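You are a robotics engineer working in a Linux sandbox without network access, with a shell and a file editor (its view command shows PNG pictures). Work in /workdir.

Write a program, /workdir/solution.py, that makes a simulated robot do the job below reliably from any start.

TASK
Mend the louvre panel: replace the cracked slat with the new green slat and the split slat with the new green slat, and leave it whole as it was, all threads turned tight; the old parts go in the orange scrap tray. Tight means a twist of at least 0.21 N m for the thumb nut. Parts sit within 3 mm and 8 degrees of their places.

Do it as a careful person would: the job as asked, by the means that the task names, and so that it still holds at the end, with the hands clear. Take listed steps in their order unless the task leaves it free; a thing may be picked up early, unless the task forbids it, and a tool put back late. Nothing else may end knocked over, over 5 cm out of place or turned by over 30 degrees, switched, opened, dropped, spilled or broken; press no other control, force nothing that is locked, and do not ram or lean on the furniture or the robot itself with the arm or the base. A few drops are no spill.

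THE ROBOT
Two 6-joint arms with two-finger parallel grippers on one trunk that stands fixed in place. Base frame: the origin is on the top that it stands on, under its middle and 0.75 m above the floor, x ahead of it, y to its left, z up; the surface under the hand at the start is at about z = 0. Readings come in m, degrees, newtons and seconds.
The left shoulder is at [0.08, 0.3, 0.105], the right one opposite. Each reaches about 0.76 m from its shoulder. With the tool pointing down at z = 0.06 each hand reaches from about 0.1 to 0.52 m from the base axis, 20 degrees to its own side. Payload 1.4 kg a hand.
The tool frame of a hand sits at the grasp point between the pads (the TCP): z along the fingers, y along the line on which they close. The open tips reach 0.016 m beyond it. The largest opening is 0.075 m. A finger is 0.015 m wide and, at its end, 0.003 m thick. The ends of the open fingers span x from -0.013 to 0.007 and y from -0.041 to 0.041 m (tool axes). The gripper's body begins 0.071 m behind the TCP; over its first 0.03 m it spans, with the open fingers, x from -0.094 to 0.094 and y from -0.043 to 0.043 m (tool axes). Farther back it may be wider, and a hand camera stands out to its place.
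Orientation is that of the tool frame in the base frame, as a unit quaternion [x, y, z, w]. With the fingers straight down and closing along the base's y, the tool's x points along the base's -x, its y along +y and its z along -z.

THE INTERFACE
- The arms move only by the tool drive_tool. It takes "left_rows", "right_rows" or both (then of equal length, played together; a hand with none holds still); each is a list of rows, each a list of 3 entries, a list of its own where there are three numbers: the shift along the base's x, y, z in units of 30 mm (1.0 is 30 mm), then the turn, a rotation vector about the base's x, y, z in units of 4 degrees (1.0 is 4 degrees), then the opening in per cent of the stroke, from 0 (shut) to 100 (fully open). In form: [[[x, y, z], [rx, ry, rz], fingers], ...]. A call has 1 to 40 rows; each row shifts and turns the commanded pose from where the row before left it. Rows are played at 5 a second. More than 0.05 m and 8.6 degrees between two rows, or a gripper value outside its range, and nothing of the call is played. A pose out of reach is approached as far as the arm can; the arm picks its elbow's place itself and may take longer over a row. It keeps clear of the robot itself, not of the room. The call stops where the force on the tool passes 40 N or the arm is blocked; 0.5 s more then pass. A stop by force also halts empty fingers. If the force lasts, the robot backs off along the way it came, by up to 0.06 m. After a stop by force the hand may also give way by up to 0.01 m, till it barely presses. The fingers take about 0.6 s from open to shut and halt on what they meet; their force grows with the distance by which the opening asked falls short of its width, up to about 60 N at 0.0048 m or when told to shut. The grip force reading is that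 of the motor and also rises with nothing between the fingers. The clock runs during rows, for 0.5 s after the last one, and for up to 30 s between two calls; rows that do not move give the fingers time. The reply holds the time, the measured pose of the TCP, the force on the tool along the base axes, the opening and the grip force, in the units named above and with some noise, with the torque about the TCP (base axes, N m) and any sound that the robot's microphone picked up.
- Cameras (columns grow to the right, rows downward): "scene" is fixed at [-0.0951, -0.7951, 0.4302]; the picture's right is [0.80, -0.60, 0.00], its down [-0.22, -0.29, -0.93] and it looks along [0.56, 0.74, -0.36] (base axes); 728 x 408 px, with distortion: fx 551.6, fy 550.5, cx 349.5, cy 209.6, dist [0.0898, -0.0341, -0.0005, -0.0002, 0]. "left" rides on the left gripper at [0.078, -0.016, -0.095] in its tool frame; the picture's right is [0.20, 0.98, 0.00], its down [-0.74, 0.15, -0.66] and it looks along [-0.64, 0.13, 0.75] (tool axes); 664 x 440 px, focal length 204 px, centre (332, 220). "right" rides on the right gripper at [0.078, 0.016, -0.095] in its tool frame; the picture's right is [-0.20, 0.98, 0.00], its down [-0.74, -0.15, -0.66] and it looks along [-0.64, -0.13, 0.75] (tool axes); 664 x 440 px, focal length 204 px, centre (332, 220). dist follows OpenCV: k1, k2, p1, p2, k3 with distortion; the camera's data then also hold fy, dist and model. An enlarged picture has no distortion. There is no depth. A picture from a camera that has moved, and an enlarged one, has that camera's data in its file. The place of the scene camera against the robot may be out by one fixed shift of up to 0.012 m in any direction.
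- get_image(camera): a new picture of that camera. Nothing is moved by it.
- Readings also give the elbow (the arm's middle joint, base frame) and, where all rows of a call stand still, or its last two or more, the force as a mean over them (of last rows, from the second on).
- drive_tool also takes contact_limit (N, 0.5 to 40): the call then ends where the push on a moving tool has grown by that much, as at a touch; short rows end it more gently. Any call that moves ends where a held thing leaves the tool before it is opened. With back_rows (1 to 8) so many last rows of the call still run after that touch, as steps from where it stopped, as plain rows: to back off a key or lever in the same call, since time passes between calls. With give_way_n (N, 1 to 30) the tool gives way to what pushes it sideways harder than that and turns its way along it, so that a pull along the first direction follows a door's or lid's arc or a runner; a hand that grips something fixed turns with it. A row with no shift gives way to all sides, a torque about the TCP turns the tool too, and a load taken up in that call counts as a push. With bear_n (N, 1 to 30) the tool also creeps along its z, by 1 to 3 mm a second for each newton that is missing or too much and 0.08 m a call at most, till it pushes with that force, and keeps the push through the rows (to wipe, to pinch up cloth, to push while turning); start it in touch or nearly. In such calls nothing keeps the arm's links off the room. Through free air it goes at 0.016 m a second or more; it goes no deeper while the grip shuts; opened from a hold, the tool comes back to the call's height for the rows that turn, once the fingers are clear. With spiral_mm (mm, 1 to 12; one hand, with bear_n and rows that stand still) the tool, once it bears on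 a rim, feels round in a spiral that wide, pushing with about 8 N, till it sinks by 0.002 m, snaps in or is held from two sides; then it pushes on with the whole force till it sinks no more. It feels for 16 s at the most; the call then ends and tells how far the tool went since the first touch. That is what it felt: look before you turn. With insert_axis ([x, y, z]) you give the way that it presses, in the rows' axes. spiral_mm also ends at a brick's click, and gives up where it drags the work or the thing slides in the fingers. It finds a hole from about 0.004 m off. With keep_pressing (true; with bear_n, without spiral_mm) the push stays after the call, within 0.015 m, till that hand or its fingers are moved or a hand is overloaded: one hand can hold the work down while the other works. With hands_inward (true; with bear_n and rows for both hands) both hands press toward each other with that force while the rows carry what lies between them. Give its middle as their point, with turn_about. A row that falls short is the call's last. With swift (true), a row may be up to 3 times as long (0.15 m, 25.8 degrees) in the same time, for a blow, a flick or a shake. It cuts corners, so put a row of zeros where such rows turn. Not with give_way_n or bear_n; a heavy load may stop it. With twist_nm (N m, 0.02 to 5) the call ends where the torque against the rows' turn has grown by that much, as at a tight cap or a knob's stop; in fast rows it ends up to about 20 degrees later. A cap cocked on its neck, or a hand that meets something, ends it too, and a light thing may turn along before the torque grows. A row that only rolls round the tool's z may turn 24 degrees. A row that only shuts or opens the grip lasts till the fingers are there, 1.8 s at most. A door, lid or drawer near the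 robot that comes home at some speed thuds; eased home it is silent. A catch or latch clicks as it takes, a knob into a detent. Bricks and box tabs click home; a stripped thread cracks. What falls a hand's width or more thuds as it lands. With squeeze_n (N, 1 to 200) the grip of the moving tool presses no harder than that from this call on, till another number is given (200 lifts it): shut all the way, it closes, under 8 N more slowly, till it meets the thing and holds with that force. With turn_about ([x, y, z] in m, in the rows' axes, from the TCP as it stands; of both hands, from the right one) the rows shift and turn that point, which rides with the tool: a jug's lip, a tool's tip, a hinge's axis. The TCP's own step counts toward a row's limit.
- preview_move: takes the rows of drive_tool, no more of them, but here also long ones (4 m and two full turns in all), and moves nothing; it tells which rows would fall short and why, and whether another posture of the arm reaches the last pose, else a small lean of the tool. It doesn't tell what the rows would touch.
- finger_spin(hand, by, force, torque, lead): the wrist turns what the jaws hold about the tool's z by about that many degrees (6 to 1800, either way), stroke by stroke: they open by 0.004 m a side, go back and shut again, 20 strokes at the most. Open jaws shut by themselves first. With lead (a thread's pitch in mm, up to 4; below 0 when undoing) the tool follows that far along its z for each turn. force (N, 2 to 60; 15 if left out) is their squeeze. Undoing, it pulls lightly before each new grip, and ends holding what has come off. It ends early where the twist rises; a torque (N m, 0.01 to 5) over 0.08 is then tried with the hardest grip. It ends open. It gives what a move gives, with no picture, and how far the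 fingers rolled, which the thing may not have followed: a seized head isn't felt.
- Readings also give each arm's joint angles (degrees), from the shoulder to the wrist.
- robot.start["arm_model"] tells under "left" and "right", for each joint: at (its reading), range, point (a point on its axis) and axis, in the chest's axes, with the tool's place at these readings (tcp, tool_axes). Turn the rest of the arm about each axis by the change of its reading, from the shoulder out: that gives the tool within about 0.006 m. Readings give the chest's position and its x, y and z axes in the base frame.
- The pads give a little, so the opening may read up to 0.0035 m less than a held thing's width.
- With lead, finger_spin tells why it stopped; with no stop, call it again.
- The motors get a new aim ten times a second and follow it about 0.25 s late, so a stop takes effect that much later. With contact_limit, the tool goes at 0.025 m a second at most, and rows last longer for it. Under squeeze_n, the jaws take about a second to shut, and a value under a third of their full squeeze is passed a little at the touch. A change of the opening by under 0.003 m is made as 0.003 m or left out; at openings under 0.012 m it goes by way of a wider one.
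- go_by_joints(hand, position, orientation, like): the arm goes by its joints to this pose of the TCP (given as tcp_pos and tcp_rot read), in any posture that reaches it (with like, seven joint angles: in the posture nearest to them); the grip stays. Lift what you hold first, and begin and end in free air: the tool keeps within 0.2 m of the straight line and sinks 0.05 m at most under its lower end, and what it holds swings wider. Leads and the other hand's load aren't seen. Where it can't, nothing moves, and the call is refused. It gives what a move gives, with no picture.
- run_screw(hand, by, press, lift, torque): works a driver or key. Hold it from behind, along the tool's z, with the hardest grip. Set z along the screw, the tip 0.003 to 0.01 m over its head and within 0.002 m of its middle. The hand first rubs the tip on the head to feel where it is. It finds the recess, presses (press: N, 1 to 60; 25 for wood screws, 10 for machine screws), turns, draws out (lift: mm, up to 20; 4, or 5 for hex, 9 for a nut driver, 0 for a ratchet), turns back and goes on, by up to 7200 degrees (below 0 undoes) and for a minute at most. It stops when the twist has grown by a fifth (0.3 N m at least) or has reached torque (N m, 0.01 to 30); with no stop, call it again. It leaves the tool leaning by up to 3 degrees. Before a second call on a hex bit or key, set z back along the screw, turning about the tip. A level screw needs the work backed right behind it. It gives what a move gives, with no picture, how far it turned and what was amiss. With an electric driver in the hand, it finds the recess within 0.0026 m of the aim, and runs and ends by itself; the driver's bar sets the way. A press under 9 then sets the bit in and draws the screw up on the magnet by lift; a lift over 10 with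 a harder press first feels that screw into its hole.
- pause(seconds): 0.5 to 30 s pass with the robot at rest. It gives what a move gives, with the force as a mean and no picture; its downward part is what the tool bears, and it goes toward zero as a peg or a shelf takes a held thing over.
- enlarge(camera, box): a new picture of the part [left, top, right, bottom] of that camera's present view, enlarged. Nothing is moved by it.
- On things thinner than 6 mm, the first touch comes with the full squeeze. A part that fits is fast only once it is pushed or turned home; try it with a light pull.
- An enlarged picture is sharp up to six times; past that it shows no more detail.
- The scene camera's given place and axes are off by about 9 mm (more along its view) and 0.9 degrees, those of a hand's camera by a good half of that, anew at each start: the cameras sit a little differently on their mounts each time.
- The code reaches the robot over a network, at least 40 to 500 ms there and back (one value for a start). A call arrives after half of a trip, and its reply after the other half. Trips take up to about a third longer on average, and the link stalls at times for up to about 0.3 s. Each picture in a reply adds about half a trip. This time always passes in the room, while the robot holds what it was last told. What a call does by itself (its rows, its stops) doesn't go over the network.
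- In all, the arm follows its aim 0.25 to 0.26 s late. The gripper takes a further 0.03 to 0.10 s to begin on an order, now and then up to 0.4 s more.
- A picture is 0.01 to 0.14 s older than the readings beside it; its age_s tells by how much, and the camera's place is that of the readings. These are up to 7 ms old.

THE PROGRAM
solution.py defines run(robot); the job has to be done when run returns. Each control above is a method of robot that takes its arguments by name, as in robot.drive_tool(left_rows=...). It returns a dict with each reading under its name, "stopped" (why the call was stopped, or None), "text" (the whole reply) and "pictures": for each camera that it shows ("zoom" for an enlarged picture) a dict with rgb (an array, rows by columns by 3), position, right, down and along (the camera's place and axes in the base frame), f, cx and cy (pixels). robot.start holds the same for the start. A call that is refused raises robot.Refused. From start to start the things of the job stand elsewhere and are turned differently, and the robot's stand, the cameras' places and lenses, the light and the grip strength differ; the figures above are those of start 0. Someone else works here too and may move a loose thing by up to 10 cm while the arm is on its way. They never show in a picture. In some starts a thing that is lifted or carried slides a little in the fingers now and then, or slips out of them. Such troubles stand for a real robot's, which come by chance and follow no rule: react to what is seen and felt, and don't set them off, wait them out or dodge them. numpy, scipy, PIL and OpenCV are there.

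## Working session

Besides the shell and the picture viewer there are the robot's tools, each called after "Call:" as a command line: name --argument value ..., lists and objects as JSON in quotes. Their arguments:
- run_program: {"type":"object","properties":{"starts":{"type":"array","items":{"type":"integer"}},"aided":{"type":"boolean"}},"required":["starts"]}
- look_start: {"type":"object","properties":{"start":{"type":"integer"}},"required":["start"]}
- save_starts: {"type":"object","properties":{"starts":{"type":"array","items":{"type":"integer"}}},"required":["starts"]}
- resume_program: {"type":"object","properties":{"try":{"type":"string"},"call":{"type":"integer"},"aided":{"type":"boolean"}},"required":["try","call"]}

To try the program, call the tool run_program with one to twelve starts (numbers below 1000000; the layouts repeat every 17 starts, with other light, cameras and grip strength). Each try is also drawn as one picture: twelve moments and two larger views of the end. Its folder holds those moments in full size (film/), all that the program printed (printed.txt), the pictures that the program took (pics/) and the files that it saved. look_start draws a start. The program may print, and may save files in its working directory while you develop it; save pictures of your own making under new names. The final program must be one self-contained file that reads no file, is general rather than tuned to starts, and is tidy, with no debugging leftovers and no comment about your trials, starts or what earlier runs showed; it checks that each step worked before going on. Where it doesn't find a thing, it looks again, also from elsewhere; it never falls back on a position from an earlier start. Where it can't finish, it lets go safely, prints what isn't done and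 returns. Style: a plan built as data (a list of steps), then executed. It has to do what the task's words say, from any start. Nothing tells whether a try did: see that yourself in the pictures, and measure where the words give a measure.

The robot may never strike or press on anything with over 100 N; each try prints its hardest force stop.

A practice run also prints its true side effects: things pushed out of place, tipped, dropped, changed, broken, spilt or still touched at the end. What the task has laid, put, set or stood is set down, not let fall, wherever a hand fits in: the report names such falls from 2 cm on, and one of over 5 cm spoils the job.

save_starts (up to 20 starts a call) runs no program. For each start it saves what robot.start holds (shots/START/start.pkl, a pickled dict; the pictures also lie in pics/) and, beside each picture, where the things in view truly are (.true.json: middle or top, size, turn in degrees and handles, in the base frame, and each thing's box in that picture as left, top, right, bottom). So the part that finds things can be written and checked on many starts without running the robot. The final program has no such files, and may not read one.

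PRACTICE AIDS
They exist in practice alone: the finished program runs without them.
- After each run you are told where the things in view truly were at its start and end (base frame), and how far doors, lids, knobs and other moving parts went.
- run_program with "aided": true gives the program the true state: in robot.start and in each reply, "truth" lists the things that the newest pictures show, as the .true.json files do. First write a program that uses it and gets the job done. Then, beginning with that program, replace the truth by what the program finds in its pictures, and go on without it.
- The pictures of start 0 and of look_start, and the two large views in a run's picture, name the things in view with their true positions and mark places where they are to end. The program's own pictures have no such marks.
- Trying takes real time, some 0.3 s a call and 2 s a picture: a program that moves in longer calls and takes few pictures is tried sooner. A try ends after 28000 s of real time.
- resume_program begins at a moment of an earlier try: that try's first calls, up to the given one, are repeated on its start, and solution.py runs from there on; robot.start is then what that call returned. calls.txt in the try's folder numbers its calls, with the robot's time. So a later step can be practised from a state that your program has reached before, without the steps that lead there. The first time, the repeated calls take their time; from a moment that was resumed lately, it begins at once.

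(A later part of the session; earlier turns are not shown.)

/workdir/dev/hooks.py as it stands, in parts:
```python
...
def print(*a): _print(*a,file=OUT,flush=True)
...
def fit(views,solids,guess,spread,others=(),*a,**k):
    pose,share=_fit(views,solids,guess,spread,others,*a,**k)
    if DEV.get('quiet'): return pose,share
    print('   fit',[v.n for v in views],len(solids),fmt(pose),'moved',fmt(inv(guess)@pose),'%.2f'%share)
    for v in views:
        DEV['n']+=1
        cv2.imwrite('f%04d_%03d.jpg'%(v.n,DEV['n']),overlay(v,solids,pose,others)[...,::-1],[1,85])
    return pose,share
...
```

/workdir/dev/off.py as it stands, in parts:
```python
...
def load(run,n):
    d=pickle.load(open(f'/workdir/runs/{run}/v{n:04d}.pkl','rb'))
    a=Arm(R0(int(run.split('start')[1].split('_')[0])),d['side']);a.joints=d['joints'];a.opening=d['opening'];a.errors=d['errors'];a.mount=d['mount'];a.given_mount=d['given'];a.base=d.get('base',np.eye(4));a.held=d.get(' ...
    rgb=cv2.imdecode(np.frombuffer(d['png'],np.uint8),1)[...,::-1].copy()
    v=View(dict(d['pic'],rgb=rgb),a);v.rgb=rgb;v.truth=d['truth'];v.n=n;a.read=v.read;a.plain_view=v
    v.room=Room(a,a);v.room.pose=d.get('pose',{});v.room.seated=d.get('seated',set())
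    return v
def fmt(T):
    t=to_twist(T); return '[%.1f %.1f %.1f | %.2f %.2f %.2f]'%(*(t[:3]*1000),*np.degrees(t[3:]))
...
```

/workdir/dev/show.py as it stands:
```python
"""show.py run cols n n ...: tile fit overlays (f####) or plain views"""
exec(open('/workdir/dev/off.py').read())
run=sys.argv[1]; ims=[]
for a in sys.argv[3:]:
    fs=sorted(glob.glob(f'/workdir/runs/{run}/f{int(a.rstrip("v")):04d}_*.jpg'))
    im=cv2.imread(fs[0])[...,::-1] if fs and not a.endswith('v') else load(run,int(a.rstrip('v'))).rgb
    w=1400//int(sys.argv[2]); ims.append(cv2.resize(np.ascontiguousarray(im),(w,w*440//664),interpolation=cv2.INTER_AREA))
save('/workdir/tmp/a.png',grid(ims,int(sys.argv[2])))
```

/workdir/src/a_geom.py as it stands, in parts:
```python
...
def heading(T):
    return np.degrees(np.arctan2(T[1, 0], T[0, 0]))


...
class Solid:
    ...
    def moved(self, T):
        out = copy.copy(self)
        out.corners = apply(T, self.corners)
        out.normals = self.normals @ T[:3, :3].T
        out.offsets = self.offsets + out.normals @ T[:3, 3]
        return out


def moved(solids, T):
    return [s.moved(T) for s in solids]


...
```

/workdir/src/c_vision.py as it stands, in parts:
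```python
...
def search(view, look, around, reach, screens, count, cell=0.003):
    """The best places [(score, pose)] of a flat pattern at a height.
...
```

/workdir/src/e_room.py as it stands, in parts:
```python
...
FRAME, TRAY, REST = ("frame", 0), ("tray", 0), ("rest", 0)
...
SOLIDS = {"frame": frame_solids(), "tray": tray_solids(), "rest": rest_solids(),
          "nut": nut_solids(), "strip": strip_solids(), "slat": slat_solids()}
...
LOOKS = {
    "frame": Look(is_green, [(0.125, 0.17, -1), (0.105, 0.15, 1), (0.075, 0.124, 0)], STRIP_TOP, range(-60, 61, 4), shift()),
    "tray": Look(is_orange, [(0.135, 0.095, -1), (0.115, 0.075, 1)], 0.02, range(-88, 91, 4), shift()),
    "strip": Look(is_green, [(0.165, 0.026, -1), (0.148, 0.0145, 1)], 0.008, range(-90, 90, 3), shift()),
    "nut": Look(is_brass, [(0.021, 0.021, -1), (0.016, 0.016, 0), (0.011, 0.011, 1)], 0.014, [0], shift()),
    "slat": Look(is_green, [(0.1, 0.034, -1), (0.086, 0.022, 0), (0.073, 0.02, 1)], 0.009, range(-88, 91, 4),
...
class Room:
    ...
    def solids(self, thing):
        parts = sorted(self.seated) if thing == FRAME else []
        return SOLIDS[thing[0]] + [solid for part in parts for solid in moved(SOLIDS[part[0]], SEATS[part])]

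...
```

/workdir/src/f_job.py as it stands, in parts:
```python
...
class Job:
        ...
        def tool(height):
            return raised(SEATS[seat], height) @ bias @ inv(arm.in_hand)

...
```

View /workdir/tmp/a.png

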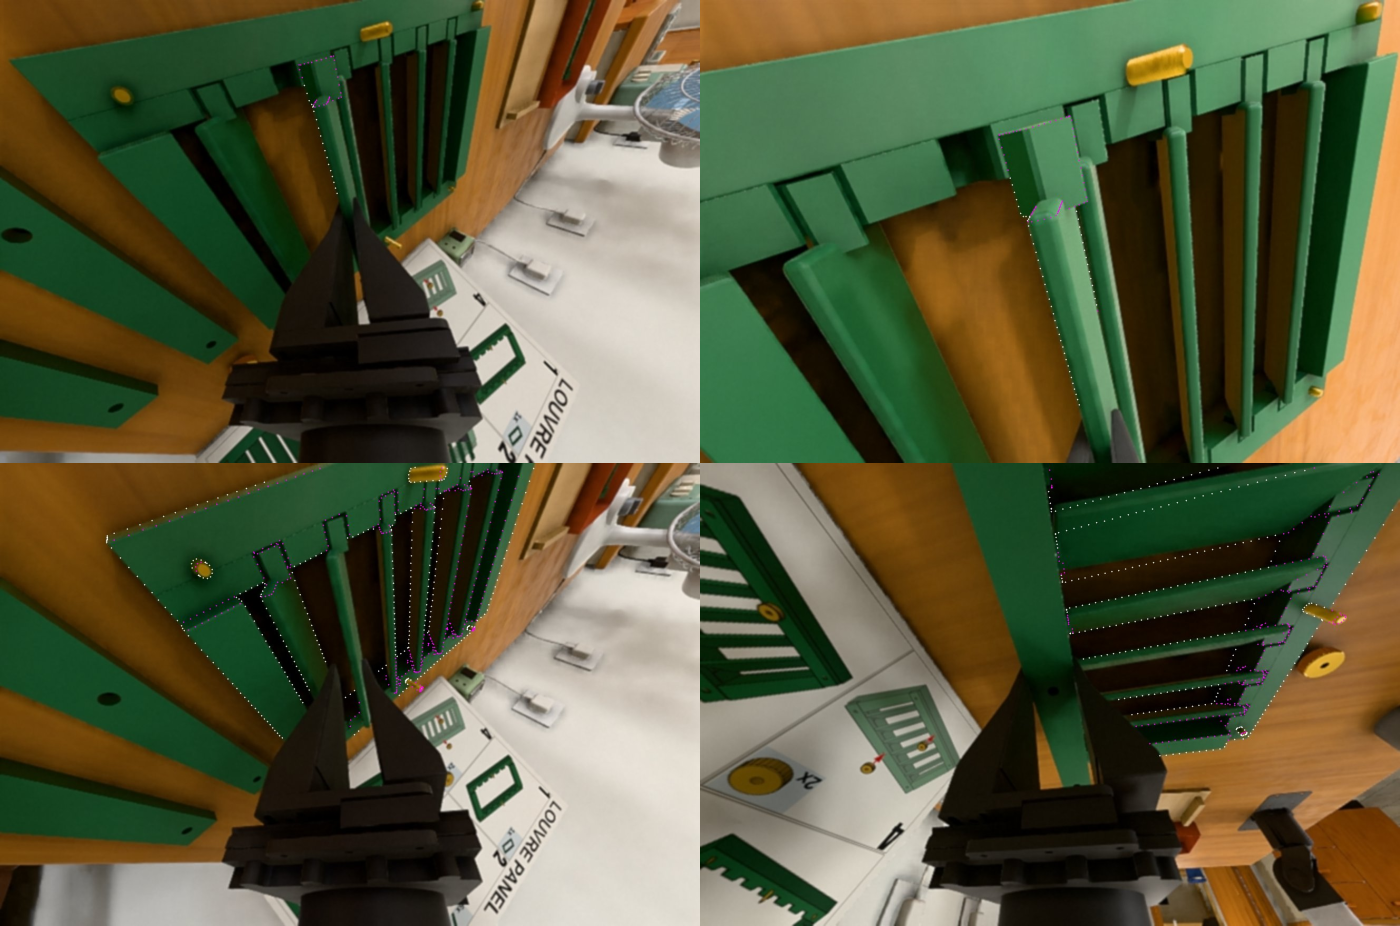

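```bash
cd /workdir && grep -n "TROUBLE\|DROPPED\|=== step\|FAILED\|=== end" runs/017_start44/out.txt | cut -c1-150; awk '/=== step 10/,/=== step 11/' runs/017_start44/out.txt | cut -c1-170 | head -90
```

```text
1:=== step 0 calibrate the right arm: call 0, clock 0, real 0
20:=== step 1 find the damaged slats: call 25, clock 40, real 50
23:=== step 2 calibrate the left arm: call 27, clock 41, real 53
39:=== step 3 find the new slats and the tray: call 48, clock 74, real 93
48:=== step 4 take off the near nut: call 56, clock 84, real 104
73:=== step 5 take off the far nut: call 138, clock 220, real 327
97:=== step 6 take off the near strip: call 224, clock 360, real 579
108:=== step 7 take off the far strip: call 258, clock 404, real 618
119:=== step 8 lay the first damaged slat in the tray: call 291, clock 444, real 662
143:=== step 9 put in the first new slat: call 367, clock 544, real 770
190:=== step 10 lay the second damaged slat in the tray: call 471, clock 688, real 1022
252:TROUBLE the tray does not stay in sight #576
302:TROUBLE the tray does not stay in sight #654
372:TROUBLE the tray does not stay in sight #746
405:=== step 11 put in the second new slat: call 820, clock 1123, real 1638
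439:=== step 12 put on the far strip: call 895, clock 1222, real 1808
460:=== step 13 put on the near strip: call 941, clock 1270, real 1881
481:=== step 14 put on the far nut: call 988, clock 1321, real 1952
503:=== step 15 tighten the far nut: call 1032, clock 1366, real 2024
546:=== step 16 put on the near nut: call 1119, clock 1560, real 2531
568:=== step 17 tighten the near nut: call 1163, clock 1601, real 2580
612:=== step 18 take the hands away: call 1254, clock 1787, real 2963
613:=== end: call 1255, clock 1790, real 2965
=== step 10 lay the second damaged slat in the tray: call 471, clock 688, real 1022
DEV spot [332.0 48.0 0.0 | 0.00 0.00 -13.95]
> take_out ('slat', 1) #474
   fit [478] 44 [292.9 -169.1 -0.7 | -0.30 0.35 -13.91] moved [-1.4 -0.5 -0.7 | -0.34 0.31 0.04] 0.75
   fit [480] 44 [292.5 -168.1 -1.0 | -0.23 0.27 -13.69] moved [-0.6 0.9 -1.0 | -0.26 0.24 0.22] 0.72
DEV gripped [0.0 -0.1 -0.4 | -0.11 -0.15 -0.29] 0.005
> put_away right #489
> lay_down right #489
DEV set down True [0.9 2.0 0.5 | 0.81 -0.33 0.12] [-1.9 -1.3  3.8] [0.04 0.05 0.02]
> choose_grip left ('slat', 1) #506
  grip ('[0.0 7.3 6.1 | -50.00 -0.00 0.00]', 0.06, 0) part [332.8 50.1 7.5 | 49.75 -6.08 -13.05]
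> pick_up left ('slat', 1) #506
> choose_grip left ('slat', 1) #506
  grip ('[0.0 7.3 6.1 | -50.00 -0.00 0.00]', 0.06, 0) part [332.8 50.1 7.5 | 49.75 -6.08 -13.05]
   fit [512, 515] 3 [331.5 56.5 4.9 | 42.80 -6.27 -15.31] moved [-2.9 1.8 -6.2 | -6.88 -1.74 -1.38] 0.72
   fit [512, 517] 3 [331.8 56.6 4.6 | 42.45 -6.46 -15.23] moved [0.3 -0.0 -0.3 | -0.32 -0.18 0.17] 0.98
DEV gripped [0.0 -0.1 0.2 | -0.35 0.02 -0.36] 0.0432
   fit [534] 5 [279.2 375.6 0.5 | 0.76 0.49 0.43] moved [-0.5 -1.8 0.5 | 0.77 0.48 -0.44] 0.22
> find left ('tray', 0) #534
   fit [536] 5 [273.3 379.6 -0.1 | -0.38 -1.22 0.62] moved [2.6 -0.8 -0.1 | -0.38 -1.22 0.62] 0.16
   fit [536] 5 [233.6 371.1 -0.2 | -0.04 0.01 -60.44] moved [-2.8 0.5 -0.2 | -0.04 -0.01 -0.44] 0.00
   fit [536] 5 [217.9 396.6 -0.1 | 0.13 -0.03 -72.90] moved [-3.5 2.5 -0.1 | 0.12 0.04 -0.90] 0.01
   fit [536] 5 [273.6 351.7 0.0 | 0.29 -0.35 -0.20] moved [5.8 1.7 0.0 | 0.31 -0.34 3.80] 0.03
   #539 drive_tool left hand out of reach, approached as far as the arm can: row 3 (row 3: joint 4 at its end (1 is at the shoulder); short by 0.023 m and 1.0 degrees)
   #540 drive_tool left hand out of reach, approached as far as the arm can: row 2 (row 2: joint 4 at its end (1 is at the shoulder); short by 0.011 m and 1.0 degrees)
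   fit [542] 5 [271.6 379.6 -0.8 | 0.26 1.83 -0.32] moved [4.0 2.2 -0.8 | 0.26 1.83 -0.32] 0.64
   fit [544] 5 [271.7 378.1 -0.8 | 0.25 0.09 -0.36] moved [0.1 -1.5 -0.8 | 0.25 0.09 -0.05] 0.04
> find left ('tray', 0) #544
   fit [546] 5 [273.0 379.5 -0.1 | -0.36 -0.77 0.29] moved [4.4 -0.1 -0.1 | -0.36 -0.77 0.29] 0.10
   fit [546] 5 [233.2 374.3 -0.7 | -0.11 0.39 -60.96] moved [-2.9 2.4 -0.7 | -0.28 0.27 -0.96] 0.00
   fit [546] 5 [232.4 419.5 -0.2 | 0.37 -1.03 -89.57] moved [-3.7 5.9 -0.2 | 0.88 -0.44 -1.57] 0.01
   fit [546] 5 [213.0 394.9 -0.5 | -0.09 0.14 -72.87] moved [-1.7 5.2 -0.5 | -0.15 0.05 -0.87] 0.01
   #549 drive_tool left hand out of reach, approached as far as the arm can: row 2 (row 2: joint 4 at its end (1 is at the shoulder); short by 0.011 m and 1.0 degrees)
   fit [551] 5 [269.4 363.3 -0.3 | 0.35 2.35 2.36] moved [3.3 -7.6 -0.3 | 0.43 2.34 -1.64] 0.16
   fit [551] 5 [271.1 337.7 -1.4 | 0.29 1.24 7.32] moved [1.8 -3.4 -1.4 | 0.42 1.20 -4.68] 0.11
   fit [551] 5 [270.3 308.8 -1.7 | -0.10 2.05 -0.68] moved [4.7 -1.8 -1.7 | -0.10 2.05 -0.68] 0.01
   fit [551] 5 [240.1 332.1 0.6 | -0.11 0.13 -15.80] moved [1.3 0.9 0.6 | -0.13 0.11 0.20] 0.00
   #552 drive_tool left hand out of reach, approached as far as the arm can: row 2 (row 2: joint 4 at its end (1 is at the shoulder); short by 0.024 m and 1.0 degrees)
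   #553 drive_tool left hand out of reach, approached as far as the arm can: row 1 (row 1: joint 4 at its end (1 is at the shoulder); short by 0.018 m and 1.0 degrees)
   #554 drive_tool left hand out of reach, approached as far as the arm can: row 1 (row 1: joint 4 at its end (1 is at the shoulder); short by 0.018 m and 1.0 degrees)
   fit [555] 5 [272.0 378.8 -0.1 | 0.05 -1.08 0.45] moved [3.4 2.2 -0.1 | 0.05 -1.08 0.45] 0.13
   fit [555] 5 [224.4 393.7 0.2 | -0.29 -0.23 -82.34] moved [7.9 5.5 0.2 | -0.07 -0.33 -2.34] 0.01
   fit [555] 5 [264.9 359.7 -1.8 | 0.16 -0.20 12.41] moved [2.0 13.0 -1.8 | 0.13 -0.21 0.41] 0.05
   fit [555] 5 [230.7 378.5 -1.0 | 0.16 0.27 -0.02] moved [-7.9 1.9 -1.0 | 0.16 0.27 -0.02] 0.05
   fit [557] 5 [269.7 377.1 -4.9 | -0.17 2.11 -0.52] moved [4.1 0.5 -4.9 | -0.17 2.11 -0.52] 0.63
   fit [559] 5 [271.5 379.1 -1.1 | -0.15 0.18 -0.25] moved [1.9 2.0 -1.1 | -0.16 0.18 0.27] 0.05
> find left ('tray', 0) #559
   fit [561] 5 [273.0 379.6 -0.3 | 0.08 1.57 -0.04] moved [3.4 -0.5 -0.3 | 0.08 1.57 -0.04] 0.20
   fit [561] 5 [241.2 379.4 -0.1 | -0.41 0.05 0.35] moved [1.6 -0.7 -0.1 | -0.41 0.05 0.35] 0.00
   fit [561] 5 [219.2 394.9 0.2 | -0.31 0.03 -75.42] moved [3.9 2.7 0.2 | -0.25 -0.16 0.58] 0.01
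   fit [561] 5 [242.7 349.9 -0.0 | 0.17 -0.02 -58.17] moved [0.2 -0.1 -0.0 | 0.15 0.06 -2.17] 0.00
   #564 drive_tool left hand out of reach, approached as far as the arm can: row 2 (row 2: joint 4 at its end (1 is at the shoulder); short by 0.011 m and 1.0 degrees)
   #565 drive_tool left hand out of reach, approached as far as the arm can: row 2 (row 2: joint 4 at its end (1 is at the shoulder); short by 0.025 m and 1.0 degrees)
   fit [567] 5 [271.9 380.6 -0.7 | 0.14 1.85 0.59] moved [5.9 9.1 -0.7 | 0.21 1.84 -3.41] 0.82
   fit [569] 5 [271.8 378.6 1.0 | 0.44 0.01 -0.21] moved [-0.2 -2.0 1.0 | 0.44 0.00 -0.80] 0.04
> find left ('tray', 0) #569
   fit [571] 5 [273.2 379.2 -0.2 | -0.20 -0.87 0.37] moved [4.2 1.6 -0.2 | -0.20 -0.87 0.37] 0.09
   fit [571] 5 [233.9 370.9 -0.4 | 0.07 0.17 -60.40] moved [-1.5 2.0 -0.4 | -0.02 0.18 -0.40] 0.00
   fit [571] 5 [215.9 395.5 -0.6 | -0.00 -0.06 -72.14] moved [-2.4 1.8 -0.6 | 0.03 -0.05 -0.14] 0.00
   fit [571] 5 [266.9 358.9 -1.0 | -0.02 -0.19 13.16] moved [3.3 10.8 -1.0 | -0.04 -0.18 1.16] 0.08
   #574 drive_tool left hand out of reach, approached as far as the arm can: row 3 (row 3: joint 4 at its end (1 is at the shoulder); short by 0.026 m and 1.0 degrees)
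   fit [576] 5 [270.7 379.4 -1.4 | 0.05 2.18 -0.63] moved [4.7 1.7 -1.4 | 0.05 2.18 -0.63] 0.58
TROUBLE the tray does not stay in sight #576
> put_away left #576
> lay_down left #576
DEV set down True [-0.1 -0.3 -3.1 | -0.42 -0.21 -0.06] [-0.1 -0.9  3.6] [ 0.08 -0.01 -0.01]
> choose_grip left ('slat', 1) #590
  grip ('[0.0 7.3 6.1 | -50.00 -0.00 0.00]', 0.06, 0) part [331.8 47.7 7.5 | 49.75 -6.08 -13.05]
> pick_up left ('slat', 1) #590
> choose_grip left ('slat', 1) #590
  grip ('[0.0 7.3 6.1 | -50.00 -0.00 0.00]', 0.06, 0) part [331.8 47.7 7.5 | 49.75 -6.08 -13.05]
   fit [595, 598] 3 [332.5 50.1 4.0 | 42.32 -6.34 -13.02] moved [0.1 -1.1 -4.1 | -7.31 -0.91 0.72] 0.80
   fit [595, 600] 3 [331.8 49.5 5.4 | 39.76 -4.81 -13.33] moved [-0.5 0.4 1.5 | -2.73 1.03 -0.61] 0.59
DEV gripped [0.2 -0.7 -0.8 | -0.10 0.20 -0.13] 0.0432
   fit [617] 5 [271.5 380.4 -1.7 | -0.42 0.16 -0.07] moved [0.8 1.0 -1.7 | -0.42 0.16 0.55] 0.05
> find left ('tray', 0) #617
   fit [619] 5 [273.4 379.5 -0.2 | -0.22 -0.86 0.25] moved [2.7 0.2 -0.2 | -0.22 -0.86 0.25] 0.13
   fit [619] 5 [239.9 379.5 -0.3 | -0.11 0.03 -0.03] moved [-0.8 0.1 -0.3 | -0.11 0.03 -0.03] 0.00
   fit [619] 5 [232.8 419.5 -0.3 | 0.48 -1.02 -89.59] moved [-10.0 4.5 -0.3 | 0.95 -0.36 -1.59] 0.01
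   fit [619] 5 [219.4 389.8 0.6 | 0.24 -0.03 -77.22] moved [-1.5 9.7 0.6 | 0.19 0.11 -5.22] 0.01
   #622 drive_tool left hand out of reach, approached as far as the arm can: row 2 (row 2: joint 4 at its end (1 is at the shoulder); short by 0.023 m and 1.0 degrees)
   #623 drive_tool left hand out of reach, approached as far as the arm can: row 2 (row 2: joint 4 at its end (1 is at the shoulder); short by 0.011 m and 1.0 degrees)
   fit [625] 5 [271.5 380.3 -1.1 | 0.47 2.10 0.46] moved [4.5 9.7 -1.1 | 0.54 2.08 -3.54] 0.52
   fit [625] 5 [224.3 395.0 1.7 | -0.11 -0.44 -82.11] moved [6.7 6.6 1.7 | 0.18 -0.38 -2.11] 0.01
   fit [625] 5 [273.8 343.0 -0.4 | 0.03 -0.08 10.88] moved [3.6 1.9 -0.4 | 0.02 -0.08 -1.12] 0.02
   fit [625] 5 [236.9 379.8 -0.6 | 0.06 -0.40 1.36] moved [-0.1 9.4 -0.6 | 0.05 -0.40 -2.64] 0.00
   fit [627] 5 [271.7 378.7 0.9 | 0.74 0.03 -0.21] moved [0.1 -1.7 0.9 | 0.74 0.02 -0.68] 0.05
> find left ('tray', 0) #627
   fit [629] 5 [273.1 379.5 0.0 | -0.18 -0.88 0.48] moved [4.6 -0.8 0.0 | -0.18 -0.88 0.48] 0.20
   fit [629] 5 [241.0 379.4 -0.0 | -0.20 0.16 0.24] moved [2.5 -1.0 -0.0 | -0.20 0.16 0.24] 0.00
```

```bash
cd /workdir && python3 dev/show.py 017_start44 2 534 536 542 544
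```

```text
(no output)
```

View /workdir/tmp/a.png

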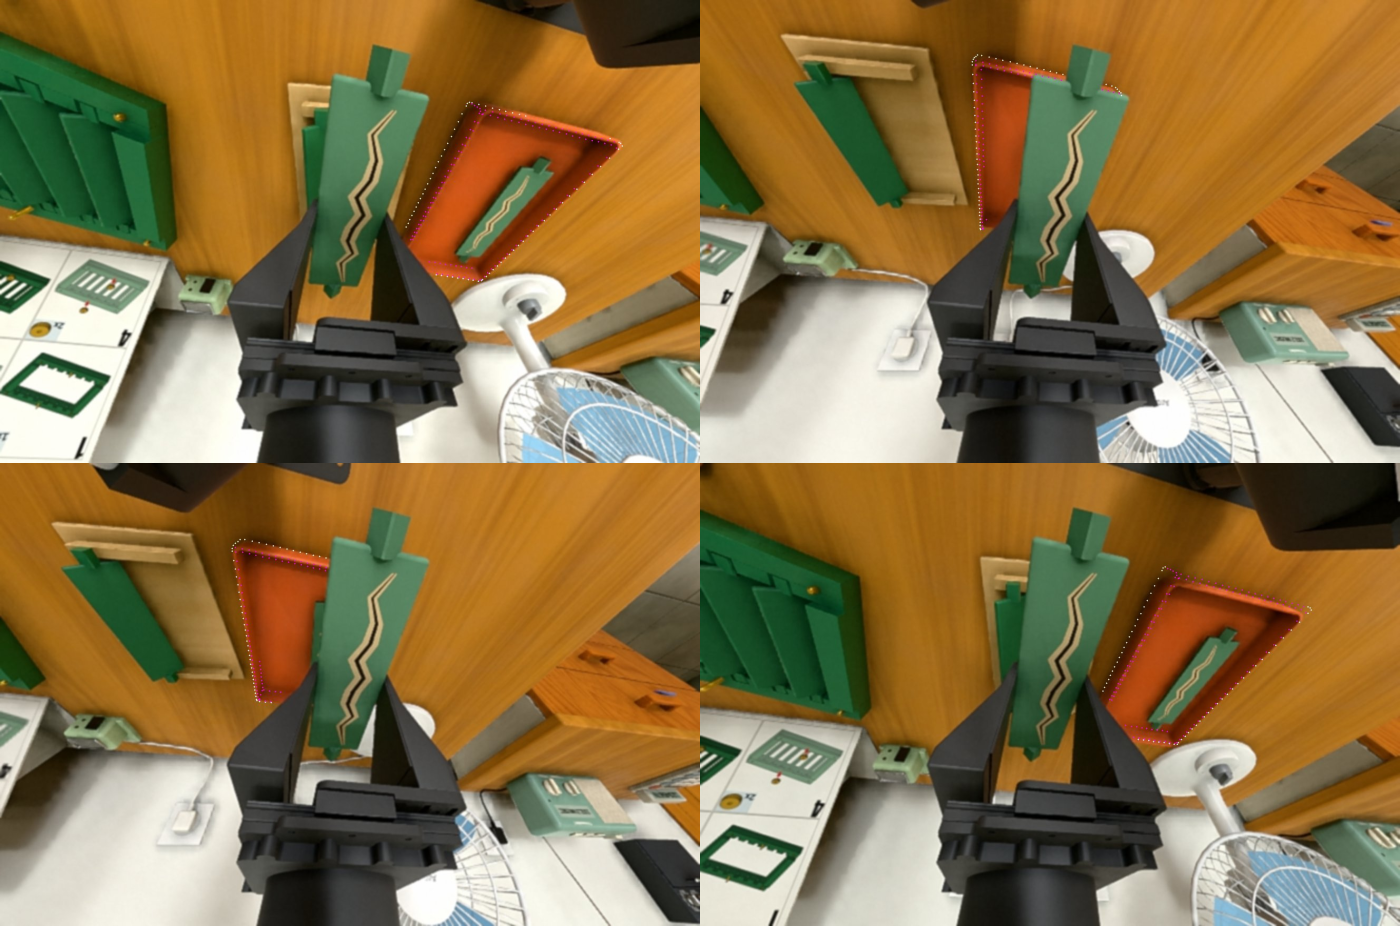

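```bash
cd /workdir && python3 - <<'E'
import json,glob
for s in range(17):
    fs=glob.glob(f'shots/{s}/pics/*.true.json')
    seen={}
    for f in fs:
        d=json.load(open(f)); d=d if isinstance(d,list) else d.get('things',d)
        for t in d: seen[t['name']]=t
    print(s,[(k,v.get('size'),v.get('centre'),v.get('yaw')) for k,v in seen.items() if 'tray' in k or 'rest' in k or 'rack' in k])
print(list(seen))
E
for s in 34 35 36 37 38 39 40 41 42 43 44 46; do echo == $s; grep "^DEV [0-9]" runs/017_start$s/out.txt | cut -c1-200; grep "fit \[[0-9]*\] 5 " runs/017_start$s/out.txt | head -4 | cut -c1-130; done
```

```text
0 [('cracked slat', [0.033, 0.172, 0.038], [0.347, -0.103, 0.021], -83.0), ('orange scrap tray', [0.15, 0.23, 0.03], [0.326, 0.365, 0.015], -92.0), ('slat rest', [0.13, 0.2, 0.024], [0.326, 0.18, 0.012], -104.0)]
1 [('cracked slat', [0.033, 0.172, 0.038], [0.368, -0.124, 0.021], -91.0), ('orange scrap tray', [0.15, 0.23, 0.03], [0.329, 0.368, 0.015], -88.0), ('slat rest', [0.13, 0.2, 0.024], [0.337, 0.174, 0.012], -77.0)]
2 [('cracked slat', [0.033, 0.172, 0.038], [0.344, -0.113, 0.021], -88.0), ('orange scrap tray', [0.15, 0.23, 0.03], [0.334, 0.365, 0.015], -90.0), ('slat rest', [0.13, 0.2, 0.024], [0.325, 0.188, 0.012], -80.0)]
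3 [('cracked slat', [0.033, 0.172, 0.038], [0.355, -0.104, 0.021], -92.0), ('orange scrap tray', [0.15, 0.23, 0.03], [0.32, 0.37, 0.015], -90.0), ('slat rest', [0.13, 0.2, 0.024], [0.32, 0.207, 0.012], -94.0)]
4 [('cracked slat', [0.033, 0.172, 0.038], [0.344, -0.113, 0.021], -91.0), ('orange scrap tray', [0.15, 0.23, 0.03], [0.328, 0.368, 0.015], -89.0), ('slat rest', [0.13, 0.2, 0.024], [0.339, 0.177, 0.012], -92.0)]
5 [('cracked slat', [0.033, 0.172, 0.038], [0.334, -0.109, 0.021], -99.0), ('orange scrap tray', [0.15, 0.23, 0.03], [0.333, 0.362, 0.015], -88.0), ('slat rest', [0.13, 0.2, 0.024], [0.33, 0.194, 0.012], -91.0)]
6 [('cracked slat', [0.033, 0.172, 0.038], [0.339, -0.12, 0.021], -96.0), ('orange scrap tray', [0.15, 0.23, 0.03], [0.313, 0.358, 0.015], -91.0), ('slat rest', [0.13, 0.2, 0.024], [0.34, 0.182, 0.012], -80.0)]
7 [('cracked slat', [0.033, 0.172, 0.038], [0.346, -0.111, 0.021], -102.0), ('orange scrap tray', [0.15, 0.23, 0.03], [0.332, 0.37, 0.015], -90.0), ('slat rest', [0.13, 0.2, 0.024], [0.328, 0.212, 0.012], -89.0)]
8 [('cracked slat', [0.033, 0.172, 0.038], [0.334, -0.127, 0.021], -92.0), ('orange scrap tray', [0.15, 0.23, 0.03], [0.32, 0.37, 0.015], -90.0), ('slat rest', [0.13, 0.2, 0.024], [0.336, 0.201, 0.012], -88.0)]
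9 [('cracked slat', [0.033, 0.172, 0.038], [0.343, -0.119, 0.021], -80.0), ('orange scrap tray', [0.15, 0.23, 0.03], [0.322, 0.362, 0.015], -86.0), ('slat rest', [0.13, 0.2, 0.024], [0.321, 0.183, 0.012], -85.0)]
10 [('cracked slat', [0.033, 0.172, 0.038], [0.304, -0.109, 0.021], -104.0), ('orange scrap tray', [0.15, 0.23, 0.03], [0.27, 0.37, 0.015], -90.0)]
11 [('cracked slat', [0.033, 0.172, 0.038], [0.359, -0.11, 0.021], -97.0), ('orange scrap tray', [0.15, 0.23, 0.03], [0.323, 0.36, 0.015], -86.0), ('slat rest', [0.13, 0.2, 0.024], [0.344, 0.177, 0.012], -93.0)]
12 [('cracked slat', [0.033, 0.172, 0.038], [0.325, -0.13, 0.021], -92.0), ('orange scrap tray', [0.15, 0.23, 0.03], [0.32, 0.37, 0.015], -90.0), ('slat rest', [0.13, 0.2, 0.024], [0.316, 0.194, 0.012], -97.0)]
13 [('cracked slat', [0.033, 0.172, 0.038], [0.315, -0.109, 0.021], -103.0), ('orange scrap tray', [0.15, 0.23, 0.03], [0.27, 0.37, 0.015], -90.0)]
14 [('cracked slat', [0.033, 0.172, 0.038], [0.35, -0.124, 0.021], -84.0), ('orange scrap tray', [0.15, 0.23, 0.03], [0.32, 0.37, 0.015], -90.0), ('slat rest', [0.13, 0.2, 0.024], [0.327, 0.181, 0.012], -78.0)]
15 [('cracked slat', [0.033, 0.172, 0.038], [0.362, -0.124, 0.021], -96.0), ('orange scrap tray', [0.15, 0.23, 0.03], [0.311, 0.365, 0.015], -93.0), ('slat rest', [0.13, 0.2, 0.024], [0.343, 0.191, 0.012], -85.0)]
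16 [('cracked slat', [0.033, 0.172, 0.038], [0.339, -0.125, 0.021], -95.0), ('orange scrap tray', [0.15, 0.23, 0.03], [0.331, 0.352, 0.015], -90.0), ('slat rest', [0.13, 0.2, 0.024], [0.312, 0.169, 0.012], -91.0)]
['green louvre frame', 'green slat', 'cover strip', 'thumb nut', 'cracked slat', 'split slat', 'orange scrap tray', 'slat rest']
== 34
DEV 8 0.8204109125215772 [-0.22 -0.03  0.32  0.81 -0.77 -0.61 -0.1   0.04 -0.01  0.12 -0.18 -0.03] [0.6 6.6 5.3 | 0.02 0.02 -0.01]
DEV 5 0.6380478822252245 [-0.    0.58 -0.96 -1.83  2.17  1.87 -0.31  0.37 -0.03 -0.31 -0.11  0.19] [7.6 2.0 0.8 | -0.18 0.04 0.14]
   fit [50] 5 [324.2 365.3 -3.2 | -0.56 0.33 -2.48] moved [-2.8 -1.7 -3.2 | -0.56 0.33 -2.48] 0.83
   fit [388] 5 [322.9 365.0 -0.5 | 0.47 0.28 -2.10] moved [-1.3 -0.4 -0.5 | 0.46 0.29 0.38] 0.61
   fit [534] 5 [322.8 365.2 -0.8 | 0.46 0.24 -2.11] moved [-0.1 0.2 -0.8 | 0.45 0.25 -0.01] 0.18
   fit [536] 5 [286.6 366.6 -0.2 | 0.05 0.09 -2.94] moved [-0.4 1.6 -0.2 | 0.05 0.10 1.06] 0.00
== 35
DEV 8 0.9087050381518085 [-0.22  0.03  0.12 -0.68 -1.37  2.6  -0.09  0.07  0.03  0.2  -0.01 -0.07] [2.9 -3.8 4.0 | 0.30 0.03 -0.34]
DEV 4 0.39268206833316815 [-0.01  0.17 -0.    0.76 -0.41 -0.65 -0.17  0.26 -0.19 -0.27 -0.04 -0.25] [-2.7 5.3 3.3 | -0.01 -0.00 -0.16]
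   fit [50] 5 [332.2 379.2 -0.2 | -0.37 1.17 1.61] moved [-3.8 0.2 -0.2 | -0.37 1.17 1.61] 0.70
   fit [392] 5 [334.1 379.2 -1.6 | -0.56 -0.32 1.76] moved [1.8 -0.1 -1.6 | -0.57 -0.31 0.15] 0.58
   fit [552] 5 [333.8 379.1 -1.1 | -0.79 -0.08 1.96] moved [-0.2 -0.0 -1.1 | -0.79 -0.07 0.20] 0.73
== 36
DEV 8 0.8078805827021863 [-0.18 -0.1   0.32 -0.13  0.45 -0.04 -0.06  0.13 -0.01  0.05 -0.03 -0.03] [-6.9 -5.0 10.6 | 0.30 0.00 -0.33]
DEV 6 0.5552330134820609 [-0.01  0.68 -0.9  -0.85  1.86  1.31 -0.34  0.23 -0.08 -0.16  0.16  0.04] [3.8 2.3 -4.3 | -0.15 0.00 0.16]
   fit [50] 5 [336.0 369.8 0.8 | 0.80 0.82 -0.15] moved [-6.0 -0.2 0.8 | 0.80 0.82 -0.15] 0.80
   fit [356] 5 [338.1 369.7 -1.3 | -0.68 -0.18 -0.23] moved [2.0 -0.1 -1.3 | -0.68 -0.18 -0.09] 0.89
   fit [555] 5 [338.1 370.2 -1.5 | -0.78 -0.11 -0.25] moved [0.0 0.5 -1.5 | -0.78 -0.11 -0.02] 0.60
== 37
DEV 8 0.752429823174556 [-0.15 -0.14  0.9   1.82 -0.62  0.57 -0.08  0.13 -0.12  0.1  -0.2  -0.04] [-7.1 -0.8 11.0 | 0.09 0.00 -0.11]
DEV 3 0.5473636076143845 [-0.01  0.81 -0.3   0.87 -0.4   2.51 -0.24  0.14 -0.3  -0.21  0.06  0.2 ] [-6.8 -0.5 10.6 | -0.25 0.00 0.40]
DEV 3 0.47896153151863663 [ 0.    0.86 -0.44  0.97 -0.16  2.37 -0.34  0.32 -0.19 -0.39  0.33 -0.03] [-6.8 -0.5 10.6 | -0.25 0.00 0.40]
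DEV 2 0.5979796153369406 [ 0.    0.87 -0.34  0.87 -0.36  2.47 -0.31  0.01 -0.36 -0.21  0.12  0.27] [-6.8 -0.5 10.6 | -0.25 0.00 0.40]
DEV 5 0.6873776999907464 [-0.02  1.11 -0.79  1.11 -0.26  2.4  -0.44  0.16 -0.31 -0.31  0.24  0.05] [-6.9 -0.5 10.9 | -0.23 0.00 0.39]
   fit [93] 5 [322.2 377.1 -3.6 | 0.37 0.86 -0.33] moved [4.2 -1.9 -3.6 | 0.37 0.86 -0.33] 0.38
   fit [93] 5 [284.8 377.0 -2.3 | -0.48 0.38 -0.51] moved [-3.2 -2.0 -2.3 | -0.48 0.38 -0.51] 0.01
   fit [93] 5 [347.6 376.2 -1.9 | -0.41 -0.21 -0.65] moved [-3.4 -2.8 -1.9 | -0.41 -0.21 -0.65] 0.02
   fit [93] 5 [379.0 376.2 -2.1 | -0.52 -0.12 -0.39] moved [-2.0 -2.8 -2.1 | -0.52 -0.12 -0.39] 0.02
== 38
DEV 7 0.6893882155244083 [-0.02 -0.05  0.51  1.77  0.8  -1.73 -0.03  0.12  0.12  0.36  0.4   0.01] [4.8 3.3 -0.7 | -0.13 0.02 0.23]
DEV 6 0.5594309474513599 [ 0.05  0.36 -0.44 -1.54  0.04 -1.63 -0.24  0.35 -0.16 -0.18  0.02 -0.05] [5.8 -4.7 -4.3 | 0.21 0.01 -0.30]
   fit [50] 5 [324.1 375.3 -2.4 | -0.10 0.24 0.45] moved [-2.9 -0.7 -2.4 | -0.10 0.24 0.45] 0.75
== 39
DEV 8 0.7243408578413292 [-0.08  0.13  0.03  0.31  2.22 -0.8  -0.22  0.11  0.01  0.18  0.05  0.05] [-6.5 -4.0 6.3 | 0.02 -0.01 0.07]
DEV 6 0.6508049846087134 [-0.02  0.82 -0.89 -3.61 -0.6   3.5  -0.3  -0.02 -0.37  0.12  0.17 -0.09] [-7.6 -3.6 10.3 | 0.02 -0.00 0.03]
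   fit [50] 5 [341.3 364.5 -1.6 | 0.78 1.00 1.60] moved [-3.7 -2.5 -1.6 | 0.78 1.00 1.60] 0.78
   fit [401] 5 [344.0 364.3 -2.6 | -0.64 0.02 1.31] moved [2.8 -0.2 -2.6 | -0.64 0.02 -0.30] 0.44
   fit [573] 5 [340.9 360.0 -0.6 | -0.09 -0.23 0.89] moved [-1.0 -2.6 -0.6 | -0.09 -0.23 -0.36] 0.35
== 40
DEV 8 0.75544512212921 [-0.11  0.01 -0.78 -5.3   0.25 -2.16 -0.02  0.18  0.02  0.02 -0.14 -0.03] [1.6 -0.3 -7.9 | 0.21 -0.02 -0.32]
DEV 6 0.5692514376413531 [-0.02  0.5   0.05  1.48 -1.23 -4.03 -0.31  0.3  -0.17 -0.06  0.2  -0.08] [-0.9 0.1 -2.6 | -0.26 -0.01 0.35]
   fit [54] 5 [340.8 365.1 -2.5 | 0.24 0.38 -0.98] moved [-4.2 1.1 -2.5 | 0.24 0.38 -0.98] 0.93
   fit [407] 5 [341.3 361.7 -2.2 | -0.10 -0.38 -1.33] moved [0.5 -3.4 -2.2 | -0.10 -0.38 -0.35] 0.92
   fit [550] 5 [340.9 364.2 -1.3 | -0.76 -0.18 -0.85] moved [-0.0 0.6 -1.3 | -0.76 -0.19 0.02] 0.78
== 41
DEV 8 0.9306872426197337 [ 0.01  0.27 -0.35 -1.11 -0.23  3.61 -0.08  0.07  0.08  0.09  0.   -0.07] [3.0 -1.1 -7.7 | 0.13 -0.01 -0.04]
DEV 6 0.6464988603309058 [ 0.    1.01 -1.39 -0.26  0.44 -2.34 -0.31 -0.1  -0.31 -0.04  0.24 -0.25] [11.1 1.4 -14.3 | 0.02 0.01 -0.15]
   fit [50] 5 [339.6 385.9 -2.9 | -0.19 1.01 -0.42] moved [0.6 0.9 -2.9 | -0.19 1.01 -0.42] 0.54
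   fit [50] 5 [366.3 381.7 -0.7 | -0.08 -0.96 -0.31] moved [-2.7 -0.3 -0.7 | -0.08 -0.96 -0.31] 0.03
   fit [50] 5 [312.4 381.7 -1.8 | -0.55 -0.02 -0.49] moved [3.4 -0.3 -1.8 | -0.55 -0.02 -0.49] 0.00
   fit [50] 5 [379.9 421.1 -2.5 | 0.71 0.05 89.03] moved [2.9 7.2 -2.5 | 0.49 -0.41 1.03] 0.01
== 42
DEV 8 0.5549461037744995 [-0.04 -0.16 -0.   -1.86  1.47 -2.   -0.23  0.15  0.01 -0.02 -0.11 -0.05] [5.0 -1.2 1.2 | 0.06 0.03 -0.00]
DEV 6 0.6412428719720419 [-0.    0.83 -0.87  1.23  1.6   0.98 -0.41  0.15 -0.06 -0.18  0.17 -0.12] [3.4 5.3 -5.3 | -0.23 -0.00 0.24]
   fit [50] 5 [331.5 372.0 -3.4 | 0.01 0.89 -0.50] moved [-1.5 -1.0 -3.4 | 0.01 0.89 -0.50] 0.80
   fit [362] 5 [333.6 373.0 -2.1 | -0.33 0.21 -0.53] moved [2.1 1.0 -2.1 | -0.34 0.21 -0.03] 0.63
   fit [650] 5 [333.2 376.0 -0.6 | -0.68 -0.14 -0.80] moved [1.1 1.8 -0.6 | -0.68 -0.14 -0.57] 0.60
== 43
DEV 7 0.9641337979333318 [-0.1   0.11  0.03 -0.49 -2.28  1.59  0.03 -0.06  0.15  0.01  0.35  0.05] [8.7 2.3 -0.8 | 0.09 0.04 -0.08]
DEV 6 0.7444844794744678 [-0.04  1.14 -0.83 -0.11  0.64  0.65 -0.56  0.49 -0.12 -0.24  0.36 -0.06] [-0.9 -4.1 -2.8 | -0.03 -0.01 0.02]
   fit [56] 5 [323.4 379.6 -4.0 | -0.18 1.96 3.64] moved [2.4 0.6 -4.0 | -0.18 1.96 3.64] 0.38
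   fit [56] 5 [307.1 377.7 0.9 | 0.31 0.59 4.42] moved [16.1 0.6 0.9 | 0.33 0.57 0.42] 0.28
   fit [56] 5 [349.0 381.2 -0.6 | 0.24 1.29 4.63] moved [-2.1 -0.7 -0.6 | 0.29 1.28 0.63] 0.03
   fit [56] 5 [259.3 374.0 1.3 | 0.23 0.91 4.46] moved [-1.7 1.1 1.3 | 0.27 0.90 0.46] 0.00
== 44
DEV 8 0.4976613451456608 [-0.03 -0.02 -0.06 -1.85 -0.51 -0.75 -0.2   0.15  0.04 -0.04 -0.06 -0.02] [-1.4 0.8 4.2 | 0.01 0.01 -0.01]
DEV 6 0.8158351332876895 [-0.03  1.11 -0.43  0.95 -1.84  0.59 -0.33 -0.05 -0.25 -0.03  0.15 -0.13] [6.4 -1.0 -7.3 | -0.16 0.01 0.16]
   fit [50] 5 [282.2 380.0 -4.9 | 0.63 1.30 0.07] moved [0.2 1.0 -4.9 | 0.63 1.30 0.07] 0.74
   fit [353] 5 [279.6 377.4 -0.6 | 0.67 -0.05 0.87] moved [-2.6 -2.5 -0.6 | 0.67 -0.05 0.79] 0.68
   fit [534] 5 [279.2 375.6 0.5 | 0.76 0.49 0.43] moved [-0.5 -1.8 0.5 | 0.77 0.48 -0.44] 0.22
   fit [536] 5 [273.3 379.6 -0.1 | -0.38 -1.22 0.62] moved [2.6 -0.8 -0.1 | -0.38 -1.22 0.62] 0.16
== 46
DEV 8 0.7608538706170153 [-0.06 -0.26 -0.05 -4.56  1.01 -2.56 -0.11  0.15 -0.01 -0.16 -0.29 -0.04] [-2.0 -0.2 -1.7 | 0.16 -0.01 -0.18]
DEV 6 0.5695814252220118 [-0.01  0.99 -0.43  1.19  0.16  1.47 -0.42  0.32 -0.15 -0.23  0.1  -0.06] [3.7 -1.5 3.0 | -0.31 0.03 0.42]
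   fit [50] 5 [340.9 372.6 -1.9 | 0.36 0.46 -0.23] moved [-1.1 -0.4 -1.9 | 0.36 0.46 -0.23] 0.69
   fit [382] 5 [338.7 370.5 0.7 | -0.06 0.05 -0.31] moved [-2.2 -2.1 0.7 | -0.06 0.05 -0.08] 0.13
   fit [384] 5 [273.9 378.5 0.0 | -0.24 -0.10 -66.39] moved [0.8 1.9 0.0 | -0.14 -0.21 1.61] 0.01
   fit [384] 5 [338.6 370.1 0.8 | -0.31 0.60 -0.79] moved [6.7 0.5 0.8 | -0.31 0.60 -0.79] 0.64
```

```bash
cd /workdir && cat > dev/t20.py <<'E'
exec(open('/workdir/dev/off.py').read())
import re,os
from multiprocessing import Pool
def job(a):
    run,n=a; v=load(run,n); room=v.room
    tr=[t for t in v.truth or [] if 'tray' in t['name']]
    if not tr: return ''
    c=np.array(tr[0]['centre'][:2]); out=[]
    scr=(moved(SOLIDS[v.arm.held[0]],v.tool@v.arm.in_hand) if v.arm.held else [])+[s for t,p in room.pose.items() if t!=TRAY for s in moved(room.solids(t),p)]
    for h in (0.015,):
        look=LOOKS['tray']._replace(height=h)
        f=search(v,look,c+[.02,-.03],0.14,scr,2)
        sc,pl=f[0]
        pose,share=fit([v],SOLIDS['tray'],pl,(8,8,6,2,2,4),scr,(12,8,4,3,1.5))
        out.append('score %.2f (%.2f) off %s yaw %d | fit %.2f off %s %s'%(sc,f[1][0],((pl[:2,3]-c)*1000).round(),heading(pl)-tr[0]['yaw']-90,share,((pose[:2,3]-c)*1000).round(),fmt(pose)[-20:]))
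    return '%s %d held %d tool %s '%(run[4:],n,bool(v.arm.held),((v.tool[:2,3]-c)*1000).round())+' '.join(out)
L=[]
for f in sorted(glob.glob('/workdir/runs/017_start*/out.txt')):
    run=f.split('/')[3]; ns=sorted({int(x) for x in re.findall(r'fit \[(\d+)\] 5 ',open(f).read())})
    L+=[(run,n) for n in ns[:7]]
for r in Pool(8).map(job,L): print(r)
E
nproc; python3 dev/t20.py
```

```text
2multiprocessing.pool.RemoteTraceback: 
"""
Traceback (most recent call last):
  File "/workdir/dev/t20.py", line 8, in job
    c=np.array(tr[0]['centre'][:2]); out=[]
               ~~~~~^^^^^^^^^^
KeyError: 'centre'
"""

The above exception was the direct cause of the following exception:

Traceback (most recent call last):
  File "/workdir/dev/t20.py", line 21, in <module>
    for r in Pool(8).map(job,L): print(r)
             ~~~~~~~~~~~^^^^^^^
KeyError: 'centre'
```

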